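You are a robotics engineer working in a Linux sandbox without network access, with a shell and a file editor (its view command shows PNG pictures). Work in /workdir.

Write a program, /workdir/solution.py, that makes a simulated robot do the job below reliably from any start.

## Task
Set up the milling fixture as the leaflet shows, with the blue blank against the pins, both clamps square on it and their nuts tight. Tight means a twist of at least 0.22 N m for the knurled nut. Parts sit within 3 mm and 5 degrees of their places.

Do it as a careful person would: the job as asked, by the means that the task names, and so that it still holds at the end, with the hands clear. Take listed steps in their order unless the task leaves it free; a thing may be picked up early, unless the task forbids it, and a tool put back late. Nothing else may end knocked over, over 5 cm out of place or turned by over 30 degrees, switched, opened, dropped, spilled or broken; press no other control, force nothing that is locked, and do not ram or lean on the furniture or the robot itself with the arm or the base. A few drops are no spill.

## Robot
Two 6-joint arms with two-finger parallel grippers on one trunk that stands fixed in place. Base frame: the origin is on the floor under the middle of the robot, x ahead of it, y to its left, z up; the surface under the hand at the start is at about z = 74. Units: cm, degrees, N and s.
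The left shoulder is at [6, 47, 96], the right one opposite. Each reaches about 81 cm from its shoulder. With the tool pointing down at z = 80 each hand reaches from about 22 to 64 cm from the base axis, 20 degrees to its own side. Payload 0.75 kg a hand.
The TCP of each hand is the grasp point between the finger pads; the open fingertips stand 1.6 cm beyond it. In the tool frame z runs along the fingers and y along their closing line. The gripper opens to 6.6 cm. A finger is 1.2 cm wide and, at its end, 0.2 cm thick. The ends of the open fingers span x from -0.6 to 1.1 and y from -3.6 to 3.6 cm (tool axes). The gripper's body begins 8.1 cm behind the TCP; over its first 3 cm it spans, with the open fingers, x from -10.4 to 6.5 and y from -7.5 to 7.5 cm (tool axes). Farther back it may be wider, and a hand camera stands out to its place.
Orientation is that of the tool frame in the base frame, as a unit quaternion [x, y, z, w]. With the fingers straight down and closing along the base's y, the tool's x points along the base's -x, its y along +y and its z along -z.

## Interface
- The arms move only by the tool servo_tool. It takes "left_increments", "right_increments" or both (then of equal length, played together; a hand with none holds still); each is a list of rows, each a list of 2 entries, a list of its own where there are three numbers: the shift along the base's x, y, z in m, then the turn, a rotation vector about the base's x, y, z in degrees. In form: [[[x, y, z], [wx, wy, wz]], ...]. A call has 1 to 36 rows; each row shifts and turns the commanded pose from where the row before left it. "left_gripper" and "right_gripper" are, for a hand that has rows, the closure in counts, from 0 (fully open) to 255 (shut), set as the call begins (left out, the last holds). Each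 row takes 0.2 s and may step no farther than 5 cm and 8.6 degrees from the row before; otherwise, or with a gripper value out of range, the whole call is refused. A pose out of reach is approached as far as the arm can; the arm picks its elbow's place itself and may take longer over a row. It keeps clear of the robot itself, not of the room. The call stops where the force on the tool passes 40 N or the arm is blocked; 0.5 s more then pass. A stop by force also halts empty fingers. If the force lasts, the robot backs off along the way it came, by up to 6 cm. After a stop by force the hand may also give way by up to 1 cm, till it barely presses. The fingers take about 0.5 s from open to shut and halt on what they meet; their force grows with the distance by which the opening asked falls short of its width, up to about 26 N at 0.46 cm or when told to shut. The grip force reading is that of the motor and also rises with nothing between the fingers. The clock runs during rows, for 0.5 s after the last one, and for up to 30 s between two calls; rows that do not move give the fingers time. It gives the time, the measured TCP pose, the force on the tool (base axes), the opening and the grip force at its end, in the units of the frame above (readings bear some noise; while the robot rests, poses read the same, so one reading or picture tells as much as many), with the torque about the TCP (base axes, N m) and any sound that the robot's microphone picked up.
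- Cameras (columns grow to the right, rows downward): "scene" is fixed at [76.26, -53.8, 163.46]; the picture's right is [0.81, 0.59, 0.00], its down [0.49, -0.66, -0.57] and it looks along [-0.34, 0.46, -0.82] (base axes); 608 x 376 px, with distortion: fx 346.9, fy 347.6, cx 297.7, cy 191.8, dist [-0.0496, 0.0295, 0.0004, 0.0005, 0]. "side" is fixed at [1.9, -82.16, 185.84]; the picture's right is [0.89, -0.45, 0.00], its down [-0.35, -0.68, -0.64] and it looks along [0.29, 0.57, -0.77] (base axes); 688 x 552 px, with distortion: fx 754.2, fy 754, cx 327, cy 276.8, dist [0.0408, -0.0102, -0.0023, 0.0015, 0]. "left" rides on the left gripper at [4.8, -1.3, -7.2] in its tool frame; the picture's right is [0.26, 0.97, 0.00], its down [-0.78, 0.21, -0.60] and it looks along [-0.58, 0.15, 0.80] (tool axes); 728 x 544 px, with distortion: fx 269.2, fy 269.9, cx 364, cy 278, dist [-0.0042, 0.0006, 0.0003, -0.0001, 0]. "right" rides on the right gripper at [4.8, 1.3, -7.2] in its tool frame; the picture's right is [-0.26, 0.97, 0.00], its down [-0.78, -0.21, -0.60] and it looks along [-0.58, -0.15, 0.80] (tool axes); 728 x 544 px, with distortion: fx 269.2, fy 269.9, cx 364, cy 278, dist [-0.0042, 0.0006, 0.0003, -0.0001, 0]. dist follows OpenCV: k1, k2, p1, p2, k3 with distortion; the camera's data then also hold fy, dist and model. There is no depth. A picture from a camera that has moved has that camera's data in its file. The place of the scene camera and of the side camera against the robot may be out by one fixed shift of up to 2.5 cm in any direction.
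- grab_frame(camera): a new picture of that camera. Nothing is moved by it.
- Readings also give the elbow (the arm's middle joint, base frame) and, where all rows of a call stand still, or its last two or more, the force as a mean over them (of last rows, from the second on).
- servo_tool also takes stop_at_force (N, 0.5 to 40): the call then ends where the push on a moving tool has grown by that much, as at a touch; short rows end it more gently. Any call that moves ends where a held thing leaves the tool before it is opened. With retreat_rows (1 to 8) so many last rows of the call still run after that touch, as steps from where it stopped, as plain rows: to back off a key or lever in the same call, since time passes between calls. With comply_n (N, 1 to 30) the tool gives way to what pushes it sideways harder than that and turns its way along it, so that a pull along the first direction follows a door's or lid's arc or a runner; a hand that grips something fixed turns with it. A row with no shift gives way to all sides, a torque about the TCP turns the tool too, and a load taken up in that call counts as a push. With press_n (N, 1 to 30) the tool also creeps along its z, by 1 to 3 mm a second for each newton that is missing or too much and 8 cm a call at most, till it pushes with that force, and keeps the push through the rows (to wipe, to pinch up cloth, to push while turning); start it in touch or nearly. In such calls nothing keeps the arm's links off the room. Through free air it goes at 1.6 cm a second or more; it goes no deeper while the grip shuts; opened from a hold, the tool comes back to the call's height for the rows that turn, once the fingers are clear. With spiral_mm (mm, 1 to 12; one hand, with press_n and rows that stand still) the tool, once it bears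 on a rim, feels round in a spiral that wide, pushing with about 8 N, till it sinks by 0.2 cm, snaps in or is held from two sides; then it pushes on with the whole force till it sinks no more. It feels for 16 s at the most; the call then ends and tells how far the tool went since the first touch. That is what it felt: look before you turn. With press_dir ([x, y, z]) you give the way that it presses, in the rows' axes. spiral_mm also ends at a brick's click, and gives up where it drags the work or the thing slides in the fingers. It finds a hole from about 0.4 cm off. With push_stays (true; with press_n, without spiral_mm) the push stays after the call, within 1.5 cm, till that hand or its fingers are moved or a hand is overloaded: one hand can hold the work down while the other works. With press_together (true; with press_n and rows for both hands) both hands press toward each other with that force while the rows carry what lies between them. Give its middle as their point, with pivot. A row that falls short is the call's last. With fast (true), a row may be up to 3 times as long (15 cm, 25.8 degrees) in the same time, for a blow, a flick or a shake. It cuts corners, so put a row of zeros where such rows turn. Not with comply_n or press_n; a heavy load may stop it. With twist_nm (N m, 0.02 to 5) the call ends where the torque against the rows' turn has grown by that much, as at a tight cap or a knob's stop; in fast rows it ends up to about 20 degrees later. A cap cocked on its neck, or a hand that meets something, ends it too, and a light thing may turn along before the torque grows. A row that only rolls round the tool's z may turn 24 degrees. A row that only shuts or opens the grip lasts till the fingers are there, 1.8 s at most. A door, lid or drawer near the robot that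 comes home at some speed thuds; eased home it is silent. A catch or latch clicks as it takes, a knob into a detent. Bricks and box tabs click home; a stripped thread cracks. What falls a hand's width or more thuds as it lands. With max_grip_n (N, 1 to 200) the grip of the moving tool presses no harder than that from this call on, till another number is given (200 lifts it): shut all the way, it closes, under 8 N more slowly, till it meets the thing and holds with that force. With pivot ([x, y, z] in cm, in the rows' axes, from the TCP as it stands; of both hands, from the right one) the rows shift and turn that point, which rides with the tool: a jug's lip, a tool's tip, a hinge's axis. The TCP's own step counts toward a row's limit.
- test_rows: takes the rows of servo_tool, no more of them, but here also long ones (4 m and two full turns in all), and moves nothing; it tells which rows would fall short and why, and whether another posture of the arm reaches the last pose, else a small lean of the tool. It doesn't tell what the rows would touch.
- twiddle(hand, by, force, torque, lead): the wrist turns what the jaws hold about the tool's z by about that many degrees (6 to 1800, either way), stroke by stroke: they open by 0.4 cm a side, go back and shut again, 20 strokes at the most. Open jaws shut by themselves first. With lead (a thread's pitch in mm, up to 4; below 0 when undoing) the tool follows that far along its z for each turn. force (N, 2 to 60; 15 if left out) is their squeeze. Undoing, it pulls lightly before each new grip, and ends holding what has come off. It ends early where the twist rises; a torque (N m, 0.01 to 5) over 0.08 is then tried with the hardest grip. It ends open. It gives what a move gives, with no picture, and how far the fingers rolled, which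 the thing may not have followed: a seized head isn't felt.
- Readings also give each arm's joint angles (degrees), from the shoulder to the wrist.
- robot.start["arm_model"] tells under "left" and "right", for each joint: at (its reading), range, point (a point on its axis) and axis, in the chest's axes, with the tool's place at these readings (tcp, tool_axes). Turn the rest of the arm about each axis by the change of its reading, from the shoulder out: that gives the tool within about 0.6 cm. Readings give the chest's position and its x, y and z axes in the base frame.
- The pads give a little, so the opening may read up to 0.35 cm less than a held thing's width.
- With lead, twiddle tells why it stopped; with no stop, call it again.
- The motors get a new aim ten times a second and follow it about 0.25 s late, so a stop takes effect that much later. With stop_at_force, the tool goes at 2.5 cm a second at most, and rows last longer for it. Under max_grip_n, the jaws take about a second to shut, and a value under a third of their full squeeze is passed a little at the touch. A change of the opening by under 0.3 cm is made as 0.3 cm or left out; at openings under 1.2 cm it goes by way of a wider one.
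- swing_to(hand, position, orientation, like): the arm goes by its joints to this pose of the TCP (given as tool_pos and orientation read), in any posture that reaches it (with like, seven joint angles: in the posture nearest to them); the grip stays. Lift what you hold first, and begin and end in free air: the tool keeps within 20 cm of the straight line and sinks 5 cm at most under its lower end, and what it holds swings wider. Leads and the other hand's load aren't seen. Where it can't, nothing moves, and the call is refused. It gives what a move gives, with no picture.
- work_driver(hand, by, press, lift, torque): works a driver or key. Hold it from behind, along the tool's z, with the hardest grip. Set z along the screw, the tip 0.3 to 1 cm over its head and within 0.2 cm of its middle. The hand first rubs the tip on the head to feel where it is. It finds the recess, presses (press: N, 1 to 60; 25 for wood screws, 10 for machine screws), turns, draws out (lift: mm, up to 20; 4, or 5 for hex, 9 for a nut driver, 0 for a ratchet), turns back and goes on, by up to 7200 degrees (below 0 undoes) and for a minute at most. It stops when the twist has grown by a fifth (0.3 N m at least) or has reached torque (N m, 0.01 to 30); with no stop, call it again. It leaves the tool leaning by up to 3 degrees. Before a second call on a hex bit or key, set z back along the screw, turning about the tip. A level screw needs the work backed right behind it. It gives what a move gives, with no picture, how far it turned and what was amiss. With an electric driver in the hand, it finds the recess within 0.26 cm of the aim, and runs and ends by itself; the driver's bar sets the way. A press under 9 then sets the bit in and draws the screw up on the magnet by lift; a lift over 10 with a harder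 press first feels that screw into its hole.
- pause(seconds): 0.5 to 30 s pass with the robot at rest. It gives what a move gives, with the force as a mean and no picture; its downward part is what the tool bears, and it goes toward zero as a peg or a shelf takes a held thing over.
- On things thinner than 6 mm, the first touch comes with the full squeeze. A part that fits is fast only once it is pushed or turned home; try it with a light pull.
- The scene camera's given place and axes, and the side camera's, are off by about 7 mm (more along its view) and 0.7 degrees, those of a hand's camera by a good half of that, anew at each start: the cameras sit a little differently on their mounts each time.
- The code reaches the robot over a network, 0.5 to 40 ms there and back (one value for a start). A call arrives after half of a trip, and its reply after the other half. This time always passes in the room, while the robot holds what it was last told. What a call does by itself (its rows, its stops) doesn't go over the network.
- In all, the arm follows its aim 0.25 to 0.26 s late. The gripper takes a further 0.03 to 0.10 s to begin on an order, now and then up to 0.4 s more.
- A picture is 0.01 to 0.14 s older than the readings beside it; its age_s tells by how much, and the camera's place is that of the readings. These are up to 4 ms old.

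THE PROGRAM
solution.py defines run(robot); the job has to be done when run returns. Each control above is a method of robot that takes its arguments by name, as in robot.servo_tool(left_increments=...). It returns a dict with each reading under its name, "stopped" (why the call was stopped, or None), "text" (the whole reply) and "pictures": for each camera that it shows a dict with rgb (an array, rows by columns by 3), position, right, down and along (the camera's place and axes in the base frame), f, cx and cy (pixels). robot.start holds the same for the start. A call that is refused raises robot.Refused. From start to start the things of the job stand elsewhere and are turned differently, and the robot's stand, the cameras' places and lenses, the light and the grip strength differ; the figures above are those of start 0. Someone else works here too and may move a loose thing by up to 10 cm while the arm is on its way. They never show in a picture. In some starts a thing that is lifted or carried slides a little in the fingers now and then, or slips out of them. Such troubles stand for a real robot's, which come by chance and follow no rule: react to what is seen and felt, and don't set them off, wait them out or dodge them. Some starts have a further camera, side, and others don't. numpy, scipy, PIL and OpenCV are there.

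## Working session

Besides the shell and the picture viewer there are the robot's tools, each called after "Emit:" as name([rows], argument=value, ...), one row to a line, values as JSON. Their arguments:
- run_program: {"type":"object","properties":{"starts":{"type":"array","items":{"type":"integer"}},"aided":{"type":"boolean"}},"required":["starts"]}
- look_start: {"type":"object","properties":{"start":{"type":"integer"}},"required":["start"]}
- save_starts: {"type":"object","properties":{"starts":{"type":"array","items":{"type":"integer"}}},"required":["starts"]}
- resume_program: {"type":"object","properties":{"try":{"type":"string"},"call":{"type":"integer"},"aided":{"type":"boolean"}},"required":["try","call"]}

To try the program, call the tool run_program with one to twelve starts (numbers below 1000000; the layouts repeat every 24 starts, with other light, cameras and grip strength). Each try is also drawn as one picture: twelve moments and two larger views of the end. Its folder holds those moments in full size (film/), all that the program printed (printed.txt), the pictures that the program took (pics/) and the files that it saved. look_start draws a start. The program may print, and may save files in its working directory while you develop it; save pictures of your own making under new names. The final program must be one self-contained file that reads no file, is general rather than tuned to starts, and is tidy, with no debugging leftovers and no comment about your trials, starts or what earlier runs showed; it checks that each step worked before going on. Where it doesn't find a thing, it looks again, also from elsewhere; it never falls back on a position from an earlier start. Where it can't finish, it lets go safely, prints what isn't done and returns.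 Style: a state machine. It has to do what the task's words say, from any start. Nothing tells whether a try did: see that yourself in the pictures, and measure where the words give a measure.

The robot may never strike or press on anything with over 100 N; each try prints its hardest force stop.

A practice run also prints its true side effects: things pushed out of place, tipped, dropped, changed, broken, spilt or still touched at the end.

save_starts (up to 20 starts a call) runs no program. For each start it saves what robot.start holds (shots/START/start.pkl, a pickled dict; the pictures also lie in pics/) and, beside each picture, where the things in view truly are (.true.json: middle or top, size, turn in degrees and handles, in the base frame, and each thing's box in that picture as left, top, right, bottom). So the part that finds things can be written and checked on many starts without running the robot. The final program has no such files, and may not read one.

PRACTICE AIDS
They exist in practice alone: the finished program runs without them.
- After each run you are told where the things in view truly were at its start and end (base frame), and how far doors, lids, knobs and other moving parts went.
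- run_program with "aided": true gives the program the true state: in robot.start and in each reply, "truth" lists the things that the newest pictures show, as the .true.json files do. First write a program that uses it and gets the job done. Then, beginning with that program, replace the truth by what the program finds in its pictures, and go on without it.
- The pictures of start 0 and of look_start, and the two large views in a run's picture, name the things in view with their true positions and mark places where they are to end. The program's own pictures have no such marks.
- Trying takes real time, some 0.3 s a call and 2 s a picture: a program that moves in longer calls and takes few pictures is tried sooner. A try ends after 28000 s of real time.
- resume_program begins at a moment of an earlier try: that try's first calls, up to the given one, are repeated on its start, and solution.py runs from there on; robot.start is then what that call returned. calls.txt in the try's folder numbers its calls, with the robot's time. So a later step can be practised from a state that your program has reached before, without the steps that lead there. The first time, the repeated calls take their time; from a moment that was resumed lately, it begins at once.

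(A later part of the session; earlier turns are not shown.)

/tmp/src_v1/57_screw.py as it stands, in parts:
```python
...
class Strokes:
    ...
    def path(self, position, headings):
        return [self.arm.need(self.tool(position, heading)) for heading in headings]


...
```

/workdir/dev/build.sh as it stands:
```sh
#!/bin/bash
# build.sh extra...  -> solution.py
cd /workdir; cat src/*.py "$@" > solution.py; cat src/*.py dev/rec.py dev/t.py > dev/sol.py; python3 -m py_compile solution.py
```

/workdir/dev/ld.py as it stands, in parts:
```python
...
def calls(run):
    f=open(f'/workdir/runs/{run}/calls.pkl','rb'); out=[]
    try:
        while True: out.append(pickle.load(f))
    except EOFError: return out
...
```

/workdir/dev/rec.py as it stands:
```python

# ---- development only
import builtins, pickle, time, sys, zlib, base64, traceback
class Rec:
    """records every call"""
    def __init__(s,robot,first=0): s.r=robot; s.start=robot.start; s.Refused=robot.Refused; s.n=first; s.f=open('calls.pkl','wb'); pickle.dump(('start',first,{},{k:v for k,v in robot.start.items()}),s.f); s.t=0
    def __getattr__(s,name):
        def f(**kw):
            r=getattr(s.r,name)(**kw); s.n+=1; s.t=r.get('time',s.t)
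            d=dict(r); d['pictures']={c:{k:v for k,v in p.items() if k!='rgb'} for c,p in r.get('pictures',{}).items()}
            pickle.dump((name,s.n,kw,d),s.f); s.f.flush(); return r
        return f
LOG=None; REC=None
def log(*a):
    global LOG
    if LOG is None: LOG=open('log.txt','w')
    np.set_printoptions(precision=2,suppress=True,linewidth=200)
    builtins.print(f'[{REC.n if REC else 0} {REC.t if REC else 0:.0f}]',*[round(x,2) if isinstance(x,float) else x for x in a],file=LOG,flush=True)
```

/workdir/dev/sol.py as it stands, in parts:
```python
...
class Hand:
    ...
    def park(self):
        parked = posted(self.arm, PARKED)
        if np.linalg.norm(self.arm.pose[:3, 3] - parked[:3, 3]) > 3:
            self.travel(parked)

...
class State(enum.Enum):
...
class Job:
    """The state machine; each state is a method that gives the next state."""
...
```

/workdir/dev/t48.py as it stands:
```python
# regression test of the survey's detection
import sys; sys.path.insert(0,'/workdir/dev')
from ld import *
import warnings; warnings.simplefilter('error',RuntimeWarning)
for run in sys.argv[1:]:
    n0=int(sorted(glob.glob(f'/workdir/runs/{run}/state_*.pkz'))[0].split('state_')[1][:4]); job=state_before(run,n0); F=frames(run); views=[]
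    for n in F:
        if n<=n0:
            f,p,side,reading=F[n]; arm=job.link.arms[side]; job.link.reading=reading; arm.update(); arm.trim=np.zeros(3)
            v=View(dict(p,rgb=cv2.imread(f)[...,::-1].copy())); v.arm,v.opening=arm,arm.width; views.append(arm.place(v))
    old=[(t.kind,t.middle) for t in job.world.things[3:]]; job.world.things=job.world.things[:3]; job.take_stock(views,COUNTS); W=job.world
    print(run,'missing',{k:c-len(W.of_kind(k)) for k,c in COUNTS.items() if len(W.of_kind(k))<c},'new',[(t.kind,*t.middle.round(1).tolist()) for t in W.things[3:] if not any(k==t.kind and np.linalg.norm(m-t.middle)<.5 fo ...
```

```bash
cd /workdir; python3 - <<'EOF'
import sys; sys.path.insert(0,'/workdir/dev')
from ld import *
s=calls('053_start105')[0][3]
m=s['arm_model']['left']; print({k:m[k] for k in ('at','range')})
EOF
cat > dev/x_blank.py <<'EOF'

_choose = Job.choose
def _stop(job):
    if len(job.seated) == 6:
        for h in job.hands.values(): h.park()
        return State.DONE
    return _choose(job)
Job.choose = _stop
EOF
bash dev/build.sh dev/rec.py dev/t.py dev/x_blank.py dev/hook.py
```

```text
{'at': [52.24, 18.41, 0.0, 71.3, 0.03, 91.6, 52.0], 'range': [[-175.0, 175.0], [-104.0, 70.0], [0.0, 0.0], [2.0, 178.0], [-175.0, 175.0], [-105.0, 126.0], [-175.0, 175.0]]}
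```

Emit:
run_program(starts=[170,177,172], aided=true)

```text
start 170: the program ran to its end; ended at 247 s after 171 calls; force stops 0; side effects: none; picture: runs/062_start170/film.png
truly, at the start (base frame, cm): rest button middle [51.8, 26.4, 75.3], turned 14.0 degrees; rest button middle [33.8, 17.1, 75.3], turned -41.0 degrees; rest button middle [32.7, 52.6, 75.3], turned 5.0 degrees; locating pin middle [30.2, 37.1, 75.8], turned -133.0 degrees; locating pin middle [29.5, 16.1, 75.8], turned 169.0 degrees; locating pin middle [28.7, 23.1, 75.8], turned 28.0 degrees; heel post middle [56.6, 20.7, 75.9], turned 119.0 degrees; heel post middle [26.9, 26.9, 75.9], turned -66.0 degrees; blued blank middle [62.0, -2.4, 74.6], turned -97.0 degrees; strap clamp middle [46.7, -8.7, 74.6], turned 19.0 degrees; thick washer middle [30.6, -15.8, 75.9], turned -56.0 degrees; strap clamp middle [54.6, -19.6, 74.6], turned -9.0 degrees; thick washer middle [33.9, -20.8, 75.9], turned -56.0 degrees; knurled nut middle [43.9, -31.4, 74.8], turned -166.0 degrees; knurled nut middle [60.5, -24.0, 74.8], turned -79.0 degrees; pin stand middle [44.0, 37.0, 75.1], turned -90.0 degrees
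truly, at the end (base frame, cm): rest button middle [42.0, 10.0, 76.3], turned -1.0 degrees; rest button middle [44.0, 14.0, 76.3], turned 14.0 degrees; rest button middle [44.0, 6.0, 76.3], turned 37.0 degrees; locating pin middle [40.0, 4.0, 76.8], turned -88.0 degrees; locating pin middle [42.0, 18.0, 76.8], turned -145.0 degrees; locating pin middle [40.0, 16.0, 76.8], turned 147.0 degrees; heel post middle [56.6, 20.7, 75.9], turned 119.0 degrees; heel post middle [26.9, 26.9, 75.9], turned -66.0 degrees; blued blank middle [62.0, -2.4, 74.6], turned -97.0 degrees; strap clamp middle [46.7, -8.7, 74.6], turned 19.0 degrees; thick washer middle [30.6, -15.8, 75.9], turned -56.0 degrees; strap clamp middle [54.6, -19.6, 74.6], turned -9.0 degrees; thick washer middle [33.9, -20.8, 75.9], turned -56.0 degrees; knurled nut middle [43.9, -31.4, 74.8], turned -166.0 degrees; knurled nut middle [60.5, -24.0, 74.8], turned -79.0 degrees; pin stand middle [44.0, 37.0, 75.1], turned -90.0 degrees

start 177: the program ran to its end; ended at 272 s after 182 calls; force stops 0; side effects: none; picture: runs/062_start177/film.png
truly, at the start (base frame, cm): rest button middle [33.8, 22.8, 75.3], turned -6.0 degrees; rest button middle [32.2, 7.3, 75.3], turned 178.0 degrees; rest button middle [57.9, 6.8, 75.3], turned 44.0 degrees; locating pin middle [59.5, 13.5, 75.8], turned 144.0 degrees; locating pin middle [45.4, 17.8, 76.6], turned -98.0 degrees; locating pin middle [33.7, -0.8, 75.8], turned -104.0 degrees; heel post middle [29.0, 9.4, 75.9], turned -75.0 degrees; heel post middle [30.1, -2.1, 75.9], turned -107.0 degrees; blued blank middle [55.0, -39.5, 74.6], turned 65.0 degrees; strap clamp middle [44.0, -28.2, 74.6], turned 102.0 degrees; thick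 washer middle [30.1, -35.0, 75.9], turned -68.0 degrees; strap clamp middle [41.2, -36.5, 74.6], turned 165.0 degrees; thick washer middle [32.4, -40.5, 75.9], turned -68.0 degrees; knurled nut middle [35.5, -52.7, 74.8], turned -107.0 degrees; knurled nut middle [41.1, -48.6, 74.8], turned 176.0 degrees; pin stand middle [45.4, 17.8, 75.1], turned -98.0 degrees
truly, at the end (base frame, cm): rest button middle [44.0, -14.0, 76.3], turned -95.0 degrees; rest button middle [44.0, -6.0, 76.3], turned 103.0 degrees; rest button middle [42.0, -10.0, 76.3], turned 15.0 degrees; locating pin middle [40.0, -16.0, 76.8], turned 82.0 degrees; locating pin middle [40.0, -4.0, 76.8], turned -175.0 degrees; locating pin middle [42.0, -2.0, 76.8], turned -104.0 degrees; heel post middle [29.0, 9.4, 75.9], turned -75.0 degrees; heel post middle [30.1, -2.1, 75.9], turned -107.0 degrees; blued blank middle [55.0, -39.5, 74.6], turned 65.0 degrees; strap clamp middle [44.0, -28.2, 74.6], turned 102.0 degrees; thick washer middle [30.1, -35.0, 75.9], turned -68.0 degrees; strap clamp middle [41.2, -36.5, 74.6], turned 165.0 degrees; thick washer middle [32.4, -40.5, 75.9], turned -68.0 degrees; knurled nut middle [35.5, -52.7, 74.8], turned -107.0 degrees; knurled nut middle [41.1, -48.6, 74.8], turned 176.0 degrees; washer board middle [31.2, -37.8, 75.0], turned -68.0 degrees

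start 172: the program ran to its end; ended at 329 s after 211 calls; force stops 0; side effects: none; picture: runs/062_start172/film.png
truly, at the start (base frame, cm): rest button middle [42.7, 40.0, 75.3], turned -101.0 degrees; rest button middle [64.8, 27.5, 75.3], turned 104.0 degrees; rest button middle [38.6, 36.8, 75.3], turned 110.0 degrees; locating pin middle [38.7, 28.8, 74.7], turned 84.0 degrees; locating pin middle [41.9, 16.0, 75.8], turned 126.0 degrees; locating pin middle [57.2, 17.2, 75.8], turned -119.0 degrees; heel post middle [33.9, 29.8, 75.9], turned -85.0 degrees; heel post middle [38.5, -0.6, 75.9], turned 49.0 degrees; blued blank middle [64.0, -19.1, 74.6], turned 74.0 degrees; strap clamp middle [44.7, -16.9, 74.6], turned 72.0 degrees; thick washer middle [38.5, -26.5, 75.9], turned -120.0 degrees; strap clamp middle [54.3, -25.9, 74.6], turned -179.0 degrees; thick washer middle [35.6, -31.8, 75.9], turned -120.0 degrees; knurled nut middle [45.9, -35.9, 74.8], turned -150.0 degrees; knurled nut middle [56.4, -37.3, 74.8], turned -152.0 degrees; washer board middle [37.0, -29.1, 75.0], turned -120.0 degrees
truly, at the end (base frame, cm): rest button middle [47.0, 0.0, 76.3], turned 153.0 degrees; rest button middle [49.0, -4.0, 76.3], turned -119.0 degrees; rest button middle [49.0, 4.0, 76.3], turned 19.0 degrees; locating pin middle [45.0, -6.0, 76.8], turned -154.0 degrees; locating pin middle [47.0, 8.0, 76.8], turned 157.0 degrees; locating pin middle [45.0, 6.0, 76.8], turned -74.0 degrees; heel post middle [33.9, 29.8, 75.9], turned -85.0 degrees; heel post middle [38.5, -0.6, 75.9], turned 49.0 degrees; blued blank middle [64.0, -19.1, 74.6], turned 74.0 degrees; strap clamp middle [44.7, -16.9, 74.6], turned 72.0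 degrees; thick washer middle [38.5, -26.5, 75.9], turned -120.0 degrees; strap clamp middle [54.3, -25.9, 74.6], turned -179.0 degrees; thick washer middle [35.6, -31.8, 75.9], turned -120.0 degrees; knurled nut middle [45.9, -35.9, 74.8], turned -150.0 degrees; knurled nut middle [56.4, -37.3, 74.8], turned -152.0 degrees; washer board middle [37.0, -29.1, 75.0], turned -120.0 degrees
```

```bash
cd /workdir; for r in 170 177 172; do echo "## $r"; grep "=====\|TROUBLE\|PRINT\|search\|NOTE\|pick ->\|survey" runs/062_start$r/log.txt | cut -c1-330; done
```

```text
## 170
[66 86] survey -> CHOOSE [45.67 10.09 76.42] [('leaflet', 81.0, 12.5, 87.3), ('stand', 44.6, 37.1, 75.1), ('board', 32.9, -18.2, 74.8), ('blank', 62.7, -2.3, 74.6), ('clamp', 47.4, -8.7, 74.6), ('clamp', 55.2, -19.6, 74.6), ('nut', 44.6, -31.4, 74.8), ('nut', 61.1, -24.0, 74.8), ('washer', 31.3, -15.7, 76.0), ('washer', 34.6, -2
[66 86] ===== 0 button [34.46 17.19 75.41] left cost 1.2 open 2.8/2.5 pick [34.46 17.15 77.36] h-90 l18 drop [44.7  14.07 78.68] h-30 l18  cpu 1
[82 123] ===== 1 button [52.45 26.51 75.39] left cost 1.1 open 2.8/2.5 pick [52.48 26.49 77.34] h-30 l18 drop [42.69 10.06 78.68] h-45 l18  cpu 1
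[106 149] ===== 2 button [33.34 52.68 75.35] left cost 1.3 open 2.8/2.5 pick [33.36 52.64 77.3 ] h-60 l18 drop [44.7   6.07 78.68] h-30 l18  cpu 0
[122 173] ===== 3 pin [30.15 16.16 75.89] left cost 0.3 open 2.8/2.5 pick [30.14 16.12 77.64] h-105 l18 drop [42.69 18.05 78.98] h-60 l18  cpu 0
[136 193] ===== 4 pin [29.3  23.17 75.88] left cost 0.4 open 2.8/2.5 pick [29.29 23.13 77.63] h-105 l18 drop [40.7  16.1  78.98] h15 l18  cpu 0
[152 216] ===== 5 pin [30.89 37.17 75.82] left cost 0.4 open 2.8/2.5 pick [30.88 37.13 77.57] h-105 l18 drop [40.68  4.06 78.98] h-60 l18  cpu 0
## 177
[66 85] survey -> CHOOSE [ 45.36 -10.29  76.34] [('leaflet', 76.7, -9.6, 87.2), ('stand', 46.0, 17.5, 75.0), ('board', 31.5, -38.0, 74.8), ('blank', 55.3, -39.9, 74.5), ('clamp', 44.3, -28.5, 74.6), ('clamp', 41.5, -36.9, 74.6), ('nut', 41.3, -48.9, 74.8), ('nut', 35.7, -53.0, 74.7), ('washer', 30.4, -35.2, 75.9), ('washer', 32.
[66 85] ===== 0 button [32.62  7.04 75.32] right cost 1.2 open 2.8/2.5 pick [32.61  7.07 77.27] h105 l18 drop [44.41 -6.27 78.6 ] h30 l18  cpu 1
[82 122] ===== 1 button [58.38  6.48 75.29] left cost 1.6 open 2.8/2.5 pick [58.09  6.65 77.28] h-30 l35 drop [42.19 -9.98 78.64] h-60 l35  cpu 0
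[104 151] ===== 2 button [34.39 22.59 75.33] left cost 5.1 open 2.8/2.5 pick [34.   22.2  77.26] h45 l45 drop [ 43.95 -13.9   78.58] h-45 l45  cpu 3
[130 191] ===== 3 pin [34.11 -1.06 75.82] right cost 0.2 open 2.8/2.5 pick [34.14 -1.03 77.57] h45 l18 drop [42.43 -2.25 78.9 ] h45 l18  cpu 0
[145 215] ===== 4 pin [45.98 17.44 76.65] left cost 1.6 open 2.8/2.5 pick [46.02 17.42 78.4 ] h-30 l18 drop [40.38 -4.3  78.9 ] h-105 l18  cpu 1
[167 245] ===== 5 pin [60.03 13.09 75.81] left cost 2.5 open 2.8/2.5 pick [59.48 13.09 77.54] h-0 l45 drop [ 40.05 -15.79  78.88] h-60 l45  cpu 0
## 172
[64 84] survey -> CHOOSE [50.5   0.8  76.24] [('leaflet', 83.0, 7.9, 87.1), ('stand', 49.2, 27.8, 74.9), ('board', 37.9, -28.5, 74.6), ('blank', 64.8, -18.2, 74.4), ('clamp', 45.5, -16.2, 74.5), ('clamp', 55.1, -25.2, 74.5), ('nut', 46.9, -35.3, 74.6), ('nut', 57.3, -36.5, 74.7), ('washer', 36.4, -31.2, 75.9), ('washer', 39.4, -
[64 84] ===== 0 button [64.93 28.54 75.22] left cost 1.1 open 2.8/2.5 pick [64.97 28.53 77.17] h-15 l18 drop [49.48  4.76 78.5 ] h-29 l18  cpu 0
[66 106] pick -> SEARCH
[72 114] search -> CHOOSE [50.5   0.8  76.24] [('button', 38.6, 37.4, 75.2), ('button', 42.6, 40.7, 75.2), ('button', 68.9, 32.4, 74.5)]
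[72 114] ===== 0 button [38.64 37.42 75.18] left cost 1.3 open 2.8/2.5 pick [38.66 37.46 77.13] h60 l18 drop [49.48  4.76 78.5 ] h-29 l18  cpu 0
[88 137] ===== 1 button [42.63 40.72 75.24] left cost 1.3 open 2.8/2.5 pick [42.65 40.75 77.19] h60 l18 drop [47.52  0.73 78.5 ] h-44 l18  cpu 0
[103 159] ===== 2 button [68.88 32.45 74.52] left cost 16.6 open 4.0/4.0 pick [68.56 32.85 75.71] h-45 l40 drop [36.32 -3.44 75.83] h-0 l25 RELAY cpu 5
[107 171]  took NOTE rough [-0.7 -1.4  0.5] w 2.52
[117 186] ===== 2 button [36.62 -3.72 74.65] right cost 3.0 open 2.8/2.5 pick [36.62 -5.61 75.3 ] h-90 l-40 drop [48.92 -3.39 78.43] h16 l50  cpu 0
[147 228] ===== 3 pin [42.26 16.74 75.77] left cost 0.2 open 2.8/2.5 pick [42.27 16.7  77.52] h-75 l18 drop [47.43  8.73 78.8 ] h-44 l18  cpu 0
[164 254] ===== 4 pin [57.53 18.07 75.76] left cost 0.2 open 2.8/2.5 pick [57.57 18.05 77.51] h-30 l18 drop [45.46  6.75 78.8 ] h16 l18  cpu 0
[178 272] ===== 5 pin [38.66 29.26 74.84] left cost 9.6 open 2.8/2.8 pick [38.4  29.28 75.88] h-6 l0 drop [34.1   4.24 75.58] h-113 l0 RELAY cpu 2
[191 295] ===== 5 pin [33.65  4.06 74.61] left cost 2.0 open 2.8/2.5 pick [34.3   5.62 75.25] h67 l-40 drop [44.94 -5.1  78.73] h-14 l50  cpu 0
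```

```bash
cd /workdir; bash dev/build.sh dev/rec.py dev/t.py; cd dev; timeout 250 python3 dry.py 013_start0 | tail -15; timeout 250 python3 t48.py 032_start60 | tail -15; cd ..; awk 'length>120' src/*.py; bash dev/build.sh; wc solution.py; tail -30 solution.py
```

```text
013_start0 12s sim 576 buR25 buR18 buL45(5) piR18 piL18 piL45 poR18 poR18 blR25 clR10 clR0 waR0 waR0 nuR0 [r308] nuR0 [r308]
032_start60 missing {} new []
  2328  13221 109044 solution.py
            hand.lift(HOVER)
            return self.lose(part) if part else State.CHOOSE
        hand.lift(HOVER)
        if self.troubles[part] % 4:
            hand.measure_grasp(hand.look(hand.held_pose[:3, 3]))
            part.pose = hand.held_pose
            direct = part.kind == self.step[0] and self.troubles[part] % 4 < 3
            held = hand.arm, Hold(hand.grasp, 0, span=hand.span)
            plan = plan_carry(self.world, self.arms, part, self.goal_of(part), held, direct)
            if plan:
                self.plan = plan
                return State.PLACE
        hand.set_down(central_spots(self.world, self.arms))
        return self.lose(part)

    def finish(self):
        """Put down what is held, take the hands away and tell what is not done."""
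        if not self.steps:
            print("not done: the plate was not found, so no part is in its place")
        for kind, _ in self.steps[len(self.seated):]:
            print(f"not done: a {kind} is not in its place")
        for hand in self.hands.values():
            if hand.part:
                hand.set_down(central_spots(self.world, self.arms))
            hand.park()
        return State.DONE


def run(robot):
    Job(robot).run()
```

Emit:
run_program(starts=[180,181,182,183,184,185,186,187,188,189,190,191])

```text
start 180: the program ran to its end; ended at 1037 s after 625 calls; force stops 0; side effects: none; picture: runs/063_start180/film.png
truly, at the start (base frame, cm): rest button middle [65.2, 24.7, 75.3], turned 128.0 degrees; rest button middle [64.7, 28.6, 75.3], turned -72.0 degrees; rest button middle [33.1, 49.6, 75.3], turned 116.0 degrees; locating pin middle [45.0, 46.1, 75.8], turned 52.0 degrees; locating pin middle [57.1, 39.2, 75.8], turned 141.0 degrees; locating pin middle [43.9, 31.2, 76.6], turned -92.0 degrees; heel post middle [62.4, 5.4, 75.9], turned 120.0 degrees; heel post middle [30.4, 23.7, 75.9], turned -152.0 degrees; blued blank middle [62.3, -18.5, 74.6], turned -71.0 degrees; strap clamp middle [43.6, -6.5, 74.6], turned 75.0 degrees; thick washer middle [35.7, -16.5, 75.9], turned -92.0 degrees; strap clamp middle [50.4, -18.4, 74.6], turned -117.0 degrees; thick washer middle [35.5, -22.5, 75.9], turned -92.0 degrees; knurled nut middle [34.7, -29.5, 74.8], turned 158.0 degrees; knurled nut middle [41.2, -29.7, 74.8], turned -139.0 degrees; washer board middle [35.6, -19.5, 75.0], turned -92.0 degrees
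truly, at the end (base frame, cm): rest button middle [44.0, 14.0, 76.3], turned 131.0 degrees; rest button middle [42.0, 10.0, 76.3], turned -103.0 degrees; rest button middle [44.0, 6.0, 76.3], turned 15.0 degrees; locating pin middle [40.0, 4.0, 76.8], turned -45.0 degrees; locating pin middle [40.0, 16.0, 76.8], turned 165.0 degrees; locating pin middle [42.0, 18.0, 76.8], turned -135.0 degrees; heel post middle [50.0, 14.0, 76.9], turned 61.0 degrees; heel post middle [50.0, 6.0, 76.9], turned -168.0 degrees; blued blank middle [42.6, 9.8, 78.2], turned -90.0 degrees; strap clamp middle [47.2, 14.0, 79.4], turned -89.0 degrees; strap clamp middle [47.1, 6.0, 79.4], turned -89.0 degrees; thick washer middle [46.0, 5.9, 80.2], turned -2.0 degrees; knurled nut middle [46.0, 6.0, 81.2], turned -163.0 degrees; knurled nut middle [46.0, 14.0, 81.2], turned 119.0 degrees; pin stand middle [44.0, 35.7, 75.1], turned -92.0 degrees; washer board middle [35.6, -19.5, 75.0], turned -92.0 degrees

start 181: the program ran to its end; ended at 952 s after 554 calls; force stops 0; side effects: none; picture: runs/063_start181/film.png
truly, at the start (base frame, cm): rest button middle [53.7, 24.4, 75.3], turned 143.0 degrees; rest button middle [54.4, 43.0, 75.3], turned 53.0 degrees; rest button middle [59.8, 36.5, 75.3], turned 162.0 degrees; locating pin middle [28.9, 43.0, 75.8], turned 142.0 degrees; locating pin middle [44.7, 27.5, 75.8], turned -120.0 degrees; locating pin middle [33.9, 24.3, 75.8], turned -54.0 degrees; heel post middle [30.7, 31.3, 75.9], turned 81.0 degrees; heel post middle [29.4, 20.9, 75.9], turned 118.0 degrees; blued blank middle [55.1, -22.0, 74.6], turned 168.0 degrees; strap clamp middle [42.8, -5.3, 74.6], turned -66.0 degrees; thick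 washer middle [31.4, -16.6, 75.9], turned -78.0 degrees; strap clamp middle [52.5, -14.3, 74.6], turned -112.0 degrees; thick washer middle [32.6, -22.5, 75.9], turned -78.0 degrees; knurled nut middle [48.1, -34.9, 74.8], turned 51.0 degrees; knurled nut middle [54.4, -33.1, 74.8], turned -51.0 degrees; washer board middle [32.0, -19.5, 75.0], turned -78.0 degrees
truly, at the end (base frame, cm): rest button middle [44.0, 14.0, 76.3], turned -172.0 degrees; rest button middle [44.0, 6.0, 76.3], turned -10.0 degrees; rest button middle [42.0, 10.0, 76.3], turned 133.0 degrees; locating pin middle [40.0, 4.0, 76.8], turned -165.0 degrees; locating pin middle [42.0, 18.0, 76.8], turned -124.0 degrees; locating pin middle [40.0, 16.0, 76.8], turned 75.0 degrees; heel post middle [50.0, 6.0, 76.9], turned 36.0 degrees; heel post middle [50.0, 14.0, 76.9], turned 104.0 degrees; blued blank middle [42.5, 9.8, 78.2], turned -90.0 degrees; strap clamp middle [47.1, 14.0, 79.4], turned -89.0 degrees; thick washer middle [46.0, 14.0, 80.2], turned -18.0 degrees; strap clamp middle [47.1, 6.0, 79.4], turned -89.0 degrees; thick washer middle [46.0, 5.9, 80.2], turned -122.0 degrees; knurled nut middle [46.0, 6.0, 81.2], turned -2.0 degrees; knurled nut middle [46.0, 14.0, 81.2], turned -119.0 degrees; pin stand middle [44.0, 37.0, 75.1], turned -90.0 degrees

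start 182: the program ran to its end; ended at 1159 s after 717 calls; force stops 0; side effects: none; picture: runs/063_start182/film.png
truly, at the start (base frame, cm): rest button middle [30.1, -6.4, 75.3], turned 98.0 degrees; rest button middle [35.1, 16.7, 75.3], turned -174.0 degrees; rest button middle [69.0, 26.3, 75.3], turned 180.0 degrees; locating pin middle [67.1, 12.4, 75.8], turned 57.0 degrees; locating pin middle [58.1, 10.2, 75.8], turned 37.0 degrees; locating pin middle [36.6, 8.3, 75.8], turned -13.0 degrees; heel post middle [47.5, 32.2, 75.9], turned -3.0 degrees; heel post middle [49.0, 10.2, 75.9], turned 7.0 degrees; blued blank middle [62.9, -28.8, 74.6], turned -48.0 degrees; strap clamp middle [35.7, -18.4, 74.6], turned 33.0 degrees; thick washer middle [47.8, -26.1, 75.9], turned -93.0 degrees; strap clamp middle [62.0, -15.6, 74.6], turned -6.0 degrees; thick washer middle [47.5, -32.1, 75.9], turned -93.0 degrees; knurled nut middle [47.7, -44.6, 74.8], turned -117.0 degrees; knurled nut middle [60.5, -44.5, 74.8], turned -174.0 degrees; pin stand middle [49.0, 22.0, 75.1], turned -90.0 degrees
truly, at the end (base frame, cm): rest button middle [49.0, -1.0, 76.3], turned 107.0 degrees; rest button middle [47.0, -5.0, 76.3], turned -113.0 degrees; rest button middle [49.0, -9.0, 76.3], turned -165.0 degrees; locating pin middle [45.0, -11.0, 76.8], turned 29.0 degrees; locating pin middle [45.0, 1.0, 76.8], turned 75.0 degrees; locating pin middle [47.0, 3.0, 76.8], turned 15.0 degrees; heel post middle [55.0, -9.0, 76.9], turned -118.0 degrees; heel post middle [55.0, -1.0, 76.9], turned -65.0 degrees; blued blank middle [47.6, -5.2, 78.2], turned 90.0 degrees; strap clamp middle [52.1, -1.0, 79.4], turned -89.0 degrees; thick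 washer middle [51.0, -1.1, 80.2], turned -32.0 degrees; strap clamp middle [52.0, -9.0, 79.4], turned -89.0 degrees; thick washer middle [50.9, -9.1, 80.2], turned -47.0 degrees; knurled nut middle [51.0, -1.0, 81.2], turned -70.0 degrees; knurled nut middle [51.0, -9.0, 81.2], turned -173.0 degrees; washer board middle [47.5, -29.2, 75.0], turned -93.0 degrees
place: stopped in row 5 (right hand): the held thing left the tool; the commanded pose is now the measured one

start 183: the program ran to its end; ended at 950 s after 608 calls; force stops 0; side effects: none; picture: runs/063_start183/film.png
truly, at the start (base frame, cm): rest button middle [31.7, 1.4, 75.3], turned -172.0 degrees; rest button middle [54.2, 2.8, 75.3], turned -40.0 degrees; rest button middle [44.1, 13.3, 75.3], turned 22.0 degrees; locating pin middle [55.2, 29.8, 75.8], turned -98.0 degrees; locating pin middle [55.4, 14.3, 75.8], turned 55.0 degrees; locating pin middle [34.9, 21.1, 76.6], turned -107.0 degrees; heel post middle [55.5, 9.9, 75.9], turned 33.0 degrees; heel post middle [38.1, 12.1, 75.9], turned -49.0 degrees; blued blank middle [68.8, -35.9, 74.6], turned 53.0 degrees; strap clamp middle [58.1, -12.0, 74.6], turned 0.0 degrees; thick washer middle [41.3, -22.0, 75.9], turned -93.0 degrees; strap clamp middle [53.6, -19.6, 74.6], turned -84.0 degrees; thick washer middle [41.1, -28.0, 75.9], turned -93.0 degrees; knurled nut middle [33.7, -32.3, 74.8], turned -118.0 degrees; knurled nut middle [53.9, -36.4, 74.8], turned -83.0 degrees; washer board middle [41.2, -25.0, 75.0], turned -93.0 degrees
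truly, at the end (base frame, cm): rest button middle [42.0, -5.0, 76.3], turned -178.0 degrees; rest button middle [44.0, -1.0, 76.3], turned -70.0 degrees; rest button middle [44.0, -9.0, 76.3], turned 78.0 degrees; locating pin middle [40.0, -11.0, 76.8], turned -105.0 degrees; locating pin middle [42.0, 3.0, 76.8], turned 43.0 degrees; locating pin middle [40.0, 1.0, 76.8], turned 116.0 degrees; heel post middle [50.0, -1.0, 76.9], turned 17.0 degrees; heel post middle [50.0, -9.0, 76.9], turned -17.0 degrees; blued blank middle [42.6, -5.2, 78.2], turned 90.0 degrees; strap clamp middle [47.0, -1.0, 79.4], turned -89.0 degrees; thick washer middle [46.0, -1.1, 80.2], turned -123.0 degrees; strap clamp middle [47.2, -9.1, 79.4], turned -90.0 degrees; thick washer middle [46.0, -9.1, 80.2], turned -108.0 degrees; knurled nut middle [46.0, -1.0, 81.2], turned 134.0 degrees; knurled nut middle [46.0, -9.0, 81.2], turned -108.0 degrees; pin stand middle [36.3, 25.4, 75.1], turned -107.0 degrees

start 184: the program ran to its end; ended at 1058 s after 651 calls; force stops 0; side effects: none; picture: runs/063_start184/film.png
truly, at the start (base frame, cm): rest button middle [62.8, 20.8, 75.3], turned -160.0 degrees; rest button middle [61.9, 8.2, 75.3], turned 47.0 degrees; rest button middle [33.3, 17.8, 75.3], turned -34.0 degrees; locating pin middle [37.9, 43.7, 76.6], turned -115.0 degrees; locating pin middle [26.7, 45.3, 74.7], turned -112.0 degrees; locating pin middle [38.3, 23.6, 75.8], turned 33.0 degrees; heel post middle [35.5, 27.3, 75.9], turned 41.0 degrees; heel post middle [28.3, 3.9, 75.9], turned 51.0 degrees; blued blank middle [60.0, -13.4, 74.6], turned 89.0 degrees; strap clamp middle [43.4, -9.0, 74.6], turned 66.0 degrees; thick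 washer middle [31.8, -9.8, 75.9], turned -96.0 degrees; strap clamp middle [45.8, -19.8, 74.6], turned -100.0 degrees; thick washer middle [31.2, -15.7, 75.9], turned -96.0 degrees; knurled nut middle [42.7, -28.4, 74.8], turned -56.0 degrees; knurled nut middle [52.3, -28.1, 74.8], turned -40.0 degrees; washer board middle [31.5, -12.8, 75.0], turned -96.0 degrees
truly, at the end (base frame, cm): rest button middle [44.0, 6.0, 76.3], turned -162.0 degrees; rest button middle [42.0, 10.0, 76.3], turned 92.0 degrees; rest button middle [44.0, 14.0, 76.3], turned -67.0 degrees; locating pin middle [40.0, 16.0, 76.8], turned -165.0 degrees; locating pin middle [40.0, 4.0, 76.8], turned -165.0 degrees; locating pin middle [42.0, 18.1, 76.8], turned 105.0 degrees; heel post middle [50.0, 6.0, 76.9], turned 100.0 degrees; blued blank middle [42.5, 9.9, 78.2], turned 90.0 degrees; strap clamp middle [47.1, 13.9, 79.4], turned -90.0 degrees; thick washer middle [45.9, 14.0, 80.2], turned -22.0 degrees; strap clamp middle [47.2, 6.0, 79.4], turned -89.0 degrees; thick washer middle [46.0, 5.9, 80.2], turned -21.0 degrees; knurled nut middle [46.0, 14.0, 81.2], turned -156.0 degrees; knurled nut middle [46.0, 6.0, 81.2], turned -96.0 degrees; pin stand middle [36.0, 39.6, 75.1], turned -115.0 degrees; washer board middle [31.5, -12.8, 75.0], turned -96.0 degrees

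start 185: the program ran to its end; ended at 1042 s after 668 calls; force stops 0; side effects: none; picture: runs/063_start185/film.png
truly, at the start (base frame, cm): rest button middle [60.7, 11.8, 75.3], turned -177.0 degrees; rest button middle [60.5, 16.7, 75.3], turned -64.0 degrees; rest button middle [66.6, 18.3, 75.3], turned -3.0 degrees; locating pin middle [44.7, 44.4, 75.8], turned -172.0 degrees; locating pin middle [37.7, 35.9, 75.8], turned 124.0 degrees; locating pin middle [39.8, 21.9, 75.8], turned 63.0 degrees; heel post middle [32.7, 14.5, 75.9], turned -63.0 degrees; heel post middle [32.4, 11.0, 75.9], turned 126.0 degrees; blued blank middle [63.7, -22.8, 74.6], turned -103.0 degrees; strap clamp middle [61.7, -6.2, 74.6], turned 150.0 degrees; thick washer middle [36.3, -15.2, 75.9], turned -76.0 degrees; strap clamp middle [51.3, -18.0, 74.6], turned -92.0 degrees; thick washer middle [37.7, -21.0, 75.9], turned -76.0 degrees; knurled nut middle [38.5, -33.9, 74.8], turned 161.0 degrees; knurled nut middle [56.1, -38.4, 74.8], turned -8.0 degrees; washer board middle [37.0, -18.1, 75.0], turned -76.0 degrees
truly, at the end (base frame, cm): rest button middle [49.0, 9.0, 76.3], turned -178.0 degrees; rest button middle [47.0, 5.0, 76.3], turned -97.0 degrees; rest button middle [49.0, 1.0, 76.3], turned 12.0 degrees; locating pin middle [45.0, -1.0, 76.8], turned 105.0 degrees; locating pin middle [45.0, 11.0, 76.8], turned 105.0 degrees; locating pin middle [47.0, 13.0, 76.8], turned 104.0 degrees; heel post middle [55.0, 1.0, 76.9], turned -80.0 degrees; heel post middle [55.0, 9.0, 76.9], turned -160.0 degrees; blued blank middle [47.6, 4.8, 78.2], turned -90.0 degrees; strap clamp middle [52.2, 9.0, 79.4], turned -89.0 degrees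; thick washer middle [51.0, 8.9, 80.2], turned -16.0 degrees; strap clamp middle [52.1, 1.0, 79.4], turned -89.0 degrees; thick washer middle [51.0, 0.9, 80.2], turned -31.0 degrees; knurled nut middle [51.0, 9.0, 81.2], turned 51.0 degrees; knurled nut middle [51.0, 1.0, 81.2], turned -8.0 degrees; pin stand middle [49.0, 32.0, 75.1], turned -90.0 degrees

start 186: the program ran to its end; ended at 969 s after 566 calls; force stops 0; side effects: none; picture: runs/063_start186/film.png
truly, at the start (base frame, cm): rest button middle [33.0, 8.4, 75.3], turned -64.0 degrees; rest button middle [60.2, 23.1, 75.3], turned -134.0 degrees; rest button middle [28.0, -9.4, 75.3], turned -84.0 degrees; locating pin middle [33.9, 32.1, 75.8], turned -160.0 degrees; locating pin middle [46.6, 15.6, 76.6], turned -92.0 degrees; locating pin middle [46.4, 11.1, 76.6], turned -92.0 degrees; heel post middle [59.1, 13.2, 75.9], turned 78.0 degrees; heel post middle [59.0, -6.4, 75.9], turned 100.0 degrees; blued blank middle [62.5, -44.2, 74.6], turned 158.0 degrees; strap clamp middle [41.3, -27.7, 74.6], turned 173.0 degrees; thick washer middle [32.2, -26.8, 75.9], turned -92.0 degrees; strap clamp middle [50.6, -32.3, 74.6], turned -59.0 degrees; thick washer middle [32.0, -32.8, 75.9], turned -92.0 degrees; knurled nut middle [31.0, -46.7, 74.8], turned -66.0 degrees; knurled nut middle [47.3, -53.0, 74.8], turned 135.0 degrees; pin stand middle [46.6, 15.6, 75.1], turned -92.0 degrees
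truly, at the end (base frame, cm): rest button middle [42.0, -10.0, 76.3], turned -76.0 degrees; rest button middle [44.0, -14.0, 76.3], turned -121.0 degrees; rest button middle [44.0, -6.0, 76.3], turned -165.0 degrees; locating pin middle [40.0, -16.0, 76.8], turned 75.0 degrees; locating pin middle [40.0, -4.0, 76.8], turned -165.0 degrees; locating pin middle [42.0, -1.9, 76.8], turned -105.0 degrees; heel post middle [50.0, -14.0, 76.9], turned -46.0 degrees; heel post middle [50.0, -6.0, 76.9], turned 153.0 degrees; blued blank middle [42.6, -10.1, 78.2], turned -90.0 degrees; strap clamp middle [47.1, -6.0, 79.4], turned -91.0 degrees; thick washer middle [46.0, -6.0, 80.2], turned -48.0 degrees; strap clamp middle [47.1, -14.1, 79.4], turned -90.0 degrees; thick washer middle [46.0, -14.1, 80.2], turned -61.0 degrees; knurled nut middle [46.0, -6.0, 81.2], turned 180.0 degrees; knurled nut middle [46.0, -14.0, 81.2], turned 133.0 degrees; washer board middle [32.1, -29.8, 75.0], turned -92.0 degrees

start 187: the program ran to its end; ended at 1120 s after 702 calls; force stops 0; side effects: none; picture: runs/063_start187/film.png
truly, at the start (base frame, cm): rest button middle [37.8, 5.8, 75.3], turned -32.0 degrees; rest button middle [31.7, -2.6, 75.3], turned -89.0 degrees; rest button middle [42.0, 14.5, 75.3], turned 7.0 degrees; locating pin middle [65.2, 30.8, 75.8], turned 52.0 degrees; locating pin middle [52.9, 38.1, 75.8], turned -31.0 degrees; locating pin middle [49.0, 22.5, 76.6], turned -90.0 degrees; heel post middle [59.5, 21.2, 75.9], turned -156.0 degrees; heel post middle [40.8, 38.2, 75.9], turned 178.0 degrees; blued blank middle [70.1, -27.7, 74.6], turned -50.0 degrees; strap clamp middle [54.6, -19.0, 74.6], turned 84.0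 degrees; thick washer middle [36.7, -23.6, 75.9], turned -59.0 degrees; strap clamp middle [54.4, -24.8, 74.6], turned -86.0 degrees; thick washer middle [39.8, -28.7, 75.9], turned -59.0 degrees; knurled nut middle [48.8, -33.1, 74.8], turned 23.0 degrees; knurled nut middle [60.0, -29.8, 74.8], turned 2.0 degrees; washer board middle [38.3, -26.2, 75.0], turned -59.0 degrees
truly, at the end (base frame, cm): rest button middle [49.0, 4.0, 76.3], turned -3.0 degrees; rest button middle [49.0, -4.0, 76.3], turned -135.0 degrees; rest button middle [47.0, 0.0, 76.3], turned 43.0 degrees; locating pin middle [45.0, 6.0, 76.8], turned 76.0 degrees; locating pin middle [45.0, -6.0, 76.8], turned -122.0 degrees; locating pin middle [47.0, 8.0, 76.8], turned -105.0 degrees; heel post middle [55.0, 4.0, 76.9], turned -170.0 degrees; heel post middle [55.0, -4.0, 76.9], turned 89.0 degrees; blued blank middle [47.6, -0.2, 78.2], turned 90.0 degrees; strap clamp middle [52.3, 3.9, 79.4], turned -90.0 degrees; thick washer middle [51.0, 3.9, 80.2], turned 61.0 degrees; strap clamp middle [52.2, -4.0, 79.4], turned -89.0 degrees; thick washer middle [51.0, -4.1, 80.2], turned 31.0 degrees; knurled nut middle [51.0, -4.0, 81.2], turned 39.0 degrees; knurled nut middle [51.0, 4.0, 81.2], turned -70.0 degrees; washer board middle [38.3, -26.2, 75.0], turned -59.0 degrees

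start 188: the program ran to its end; ended at 1213 s after 696 calls; force stops 0; side effects: none; picture: runs/063_start188/film.png
truly, at the start (base frame, cm): rest button middle [48.1, 11.2, 74.7], turned -75.0 degrees; rest button middle [32.0, 26.8, 75.3], turned -164.0 degrees; rest button middle [61.6, -17.3, 75.3], turned 88.0 degrees; locating pin middle [49.3, 27.3, 75.8], turned 9.0 degrees; locating pin middle [38.2, 11.5, 76.6], turned -75.0 degrees; locating pin middle [28.8, 4.5, 74.7], turned 106.0 degrees; heel post middle [53.4, -10.0, 75.9], turned 102.0 degrees; heel post middle [28.1, -14.8, 75.9], turned 119.0 degrees; blued blank middle [65.2, -41.9, 74.6], turned -123.0 degrees; strap clamp middle [59.2, -25.8, 74.6], turned 146.0 degrees; thick washer middle [28.2, -38.2, 75.9], turned -107.0 degrees; strap clamp middle [41.0, -37.4, 74.6], turned -71.0 degrees; thick washer middle [26.5, -43.9, 75.9], turned -107.0 degrees; knurled nut middle [50.3, -52.0, 74.8], turned -87.0 degrees; knurled nut middle [42.2, -43.9, 74.8], turned 9.0 degrees; pin stand middle [38.2, 11.5, 75.1], turned -75.0 degrees
truly, at the end (base frame, cm): rest button middle [39.0, -19.0, 76.3], turned 53.0 degrees; rest button middle [37.0, -15.0, 76.3], turned 105.0 degrees; rest button middle [39.0, -11.0, 76.3], turned 88.0 degrees; locating pin middle [35.0, -9.0, 76.8], turned -45.0 degrees; locating pin middle [37.0, -7.0, 76.8], turned -62.0 degrees; locating pin middle [35.0, -21.0, 76.8], turned 15.0 degrees; heel post middle [45.0, -11.0, 76.9], turned 54.0 degrees; heel post middle [45.0, -19.0, 76.9], turned 118.0 degrees; blued blank middle [37.5, -15.3, 78.2], turned -90.0 degrees; strap clamp middle [42.1, -11.1, 79.4], turned -90.0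 degrees; thick washer middle [41.0, -11.1, 80.2], turned -108.0 degrees; strap clamp middle [42.3, -19.1, 79.4], turned -90.0 degrees; thick washer middle [41.0, -19.1, 80.2], turned -62.0 degrees; knurled nut middle [41.0, -19.0, 81.2], turned -97.0 degrees; knurled nut middle [41.0, -11.0, 81.2], turned 0.0 degrees; washer board middle [27.3, -41.1, 75.0], turned -107.0 degrees
place: stopped in row 5 (right hand): the held thing left the tool; the commanded pose is now the measured one

start 189: the program ran to its end; ended at 984 s after 582 calls; force stops 0; side effects: none; picture: runs/063_start189/film.png
truly, at the start (base frame, cm): rest button middle [30.5, 12.6, 75.3], turned 33.0 degrees; rest button middle [47.0, 48.5, 75.3], turned 118.0 degrees; rest button middle [58.9, 16.6, 75.3], turned -30.0 degrees; locating pin middle [34.3, 24.9, 75.8], turned -78.0 degrees; locating pin middle [28.5, 27.7, 75.8], turned -32.0 degrees; locating pin middle [53.9, 25.6, 75.8], turned 54.0 degrees; heel post middle [65.4, 25.3, 75.9], turned 43.0 degrees; heel post middle [61.0, 3.9, 75.9], turned 175.0 degrees; blued blank middle [67.1, -20.7, 74.6], turned 173.0 degrees; strap clamp middle [54.0, -9.8, 74.6], turned -19.0 degrees; thick washer middle [35.1, -15.8, 75.9], turned -115.0 degrees; strap clamp middle [45.6, -12.4, 74.6], turned 65.0 degrees; thick washer middle [32.5, -21.2, 75.9], turned -115.0 degrees; knurled nut middle [44.8, -22.7, 74.8], turned 82.0 degrees; knurled nut middle [38.0, -29.2, 74.8], turned 165.0 degrees; washer board middle [33.8, -18.5, 75.0], turned -115.0 degrees
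truly, at the end (base frame, cm): rest button middle [44.0, 14.0, 76.3], turned 123.0 degrees; rest button middle [44.0, 6.0, 76.3], turned 28.0 degrees; rest button middle [42.0, 10.0, 76.3], turned -30.0 degrees; locating pin middle [42.0, 18.0, 76.8], turned 170.0 degrees; locating pin middle [40.0, 16.0, 76.8], turned 105.0 degrees; locating pin middle [40.0, 4.0, 76.8], turned 16.0 degrees; heel post middle [50.0, 6.0, 76.9], turned 57.0 degrees; heel post middle [50.0, 14.0, 76.9], turned 113.0 degrees; blued blank middle [42.6, 9.8, 78.2], turned -90.0 degrees; strap clamp middle [47.1, 14.0, 79.4], turned -90.0 degrees; thick washer middle [46.0, 13.9, 80.2], turned -55.0 degrees; strap clamp middle [47.1, 6.0, 79.4], turned -90.0 degrees; thick washer middle [46.0, 5.9, 80.2], turned -174.0 degrees; knurled nut middle [46.0, 14.0, 81.2], turned -9.0 degrees; knurled nut middle [46.0, 6.0, 81.2], turned 89.0 degrees; pin stand middle [44.0, 37.0, 75.1], turned -90.0 degrees

start 190: the program ran to its end; ended at 1073 s after 676 calls; force stops 0; side effects: none; picture: runs/063_start190/film.png
truly, at the start (base frame, cm): rest button middle [39.4, 2.0, 74.7], turned -86.0 degrees; rest button middle [37.6, 7.2, 75.3], turned 176.0 degrees; rest button middle [36.1, 20.4, 75.3], turned -157.0 degrees; locating pin middle [60.2, 24.7, 75.8], turned 47.0 degrees; locating pin middle [59.1, 16.0, 75.8], turned -155.0 degrees; locating pin middle [43.2, 17.1, 75.8], turned 17.0 degrees; heel post middle [52.0, 15.6, 75.9], turned -139.0 degrees; heel post middle [40.0, 14.6, 75.9], turned -1.0 degrees; blued blank middle [66.5, -28.8, 74.6], turned -88.0 degrees; strap clamp middle [51.8, -16.4, 74.6], turned 83.0 degrees; thick washer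 middle [39.5, -15.3, 75.9], turned -117.0 degrees; strap clamp middle [63.4, -16.0, 74.6], turned -103.0 degrees; thick washer middle [36.7, -20.7, 75.9], turned -117.0 degrees; knurled nut middle [56.8, -44.1, 74.8], turned 134.0 degrees; knurled nut middle [51.5, -22.9, 74.8], turned -171.0 degrees; washer board middle [38.1, -18.0, 75.0], turned -117.0 degrees
truly, at the end (base frame, cm): rest button middle [47.0, 0.0, 76.3], turned 113.0 degrees; rest button middle [49.0, -4.0, 76.3], turned -106.0 degrees; rest button middle [49.0, 4.0, 76.3], turned -98.0 degrees; locating pin middle [45.0, -6.0, 76.8], turned 43.0 degrees; locating pin middle [45.0, 6.0, 76.8], turned -105.0 degrees; locating pin middle [47.0, 8.0, 76.8], turned 36.0 degrees; heel post middle [55.0, 4.0, 76.9], turned -139.0 degrees; heel post middle [55.0, -4.0, 76.9], turned 15.0 degrees; blued blank middle [47.6, -0.2, 78.2], turned -90.0 degrees; strap clamp middle [52.1, 4.0, 79.4], turned -89.0 degrees; thick washer middle [51.0, 3.9, 80.2], turned -72.0 degrees; strap clamp middle [52.0, -4.1, 79.4], turned -89.0 degrees; thick washer middle [51.0, -4.1, 80.2], turned -177.0 degrees; knurled nut middle [51.0, -4.0, 81.2], turned 139.0 degrees; knurled nut middle [51.0, 4.0, 81.2], turned -167.0 degrees; pin stand middle [49.0, 27.0, 75.1], turned -90.0 degrees

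start 191: the program ran to its end; ended at 1302 s after 861 calls; force stops 0; side effects: none; picture: runs/063_start191/film.png
truly, at the start (base frame, cm): rest button middle [42.7, 36.2, 75.3], turned 44.0 degrees; rest button middle [43.0, 13.1, 75.3], turned -77.0 degrees; rest button middle [39.7, 25.6, 75.3], turned -116.0 degrees; locating pin middle [56.8, 40.7, 76.6], turned -98.0 degrees; locating pin middle [56.1, 36.3, 76.6], turned -98.0 degrees; locating pin middle [42.4, 19.0, 75.8], turned -135.0 degrees; heel post middle [68.9, 19.9, 75.9], turned 68.0 degrees; heel post middle [68.9, 14.5, 75.9], turned 104.0 degrees; blued blank middle [73.7, -23.6, 74.6], turned -81.0 degrees; strap clamp middle [60.7, -12.0, 74.6], turned 121.0 degrees; thick washer middle [49.2, -21.8, 75.9], turned -96.0 degrees; strap clamp middle [45.3, -12.5, 74.6], turned -94.0 degrees; thick washer middle [48.5, -27.8, 75.9], turned -96.0 degrees; knurled nut middle [39.9, -34.6, 74.8], turned 119.0 degrees; knurled nut middle [57.7, -22.7, 74.8], turned 120.0 degrees; washer board middle [48.9, -24.8, 75.0], turned -96.0 degrees
truly, at the end (base frame, cm): rest button middle [52.0, 5.0, 76.3], turned -45.0 degrees; rest button middle [54.0, 1.0, 76.3], turned -106.0 degrees; rest button middle [54.0, 9.0, 76.3], turned -164.0 degrees; locating pin middle [50.0, -1.0, 76.8], turned -165.0 degrees; locating pin middle [50.0, 11.0, 76.8], turned -73.0 degrees; locating pin middle [52.0, 13.0, 76.8], turned -165.0 degrees; heel post middle [60.0, 1.0, 76.9], turned 107.0 degrees; heel post middle [60.0, 9.0, 76.9], turned 60.0 degrees; blued blank middle [52.6, 4.8, 78.2], turned -90.0 degrees; strap clamp middle [57.1, 9.0, 79.4], turned -89.0 degrees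; thick washer middle [56.0, 8.9, 80.2], turned -148.0 degrees; strap clamp middle [57.2, 1.0, 79.4], turned -89.0 degrees; thick washer middle [56.0, 0.9, 80.2], turned -152.0 degrees; knurled nut middle [56.0, 1.0, 81.2], turned 18.0 degrees; knurled nut middle [56.0, 9.0, 81.2], turned 112.0 degrees; pin stand middle [56.1, 36.3, 75.1], turned -98.0 degrees
check: the clamp does not sit in its place
```

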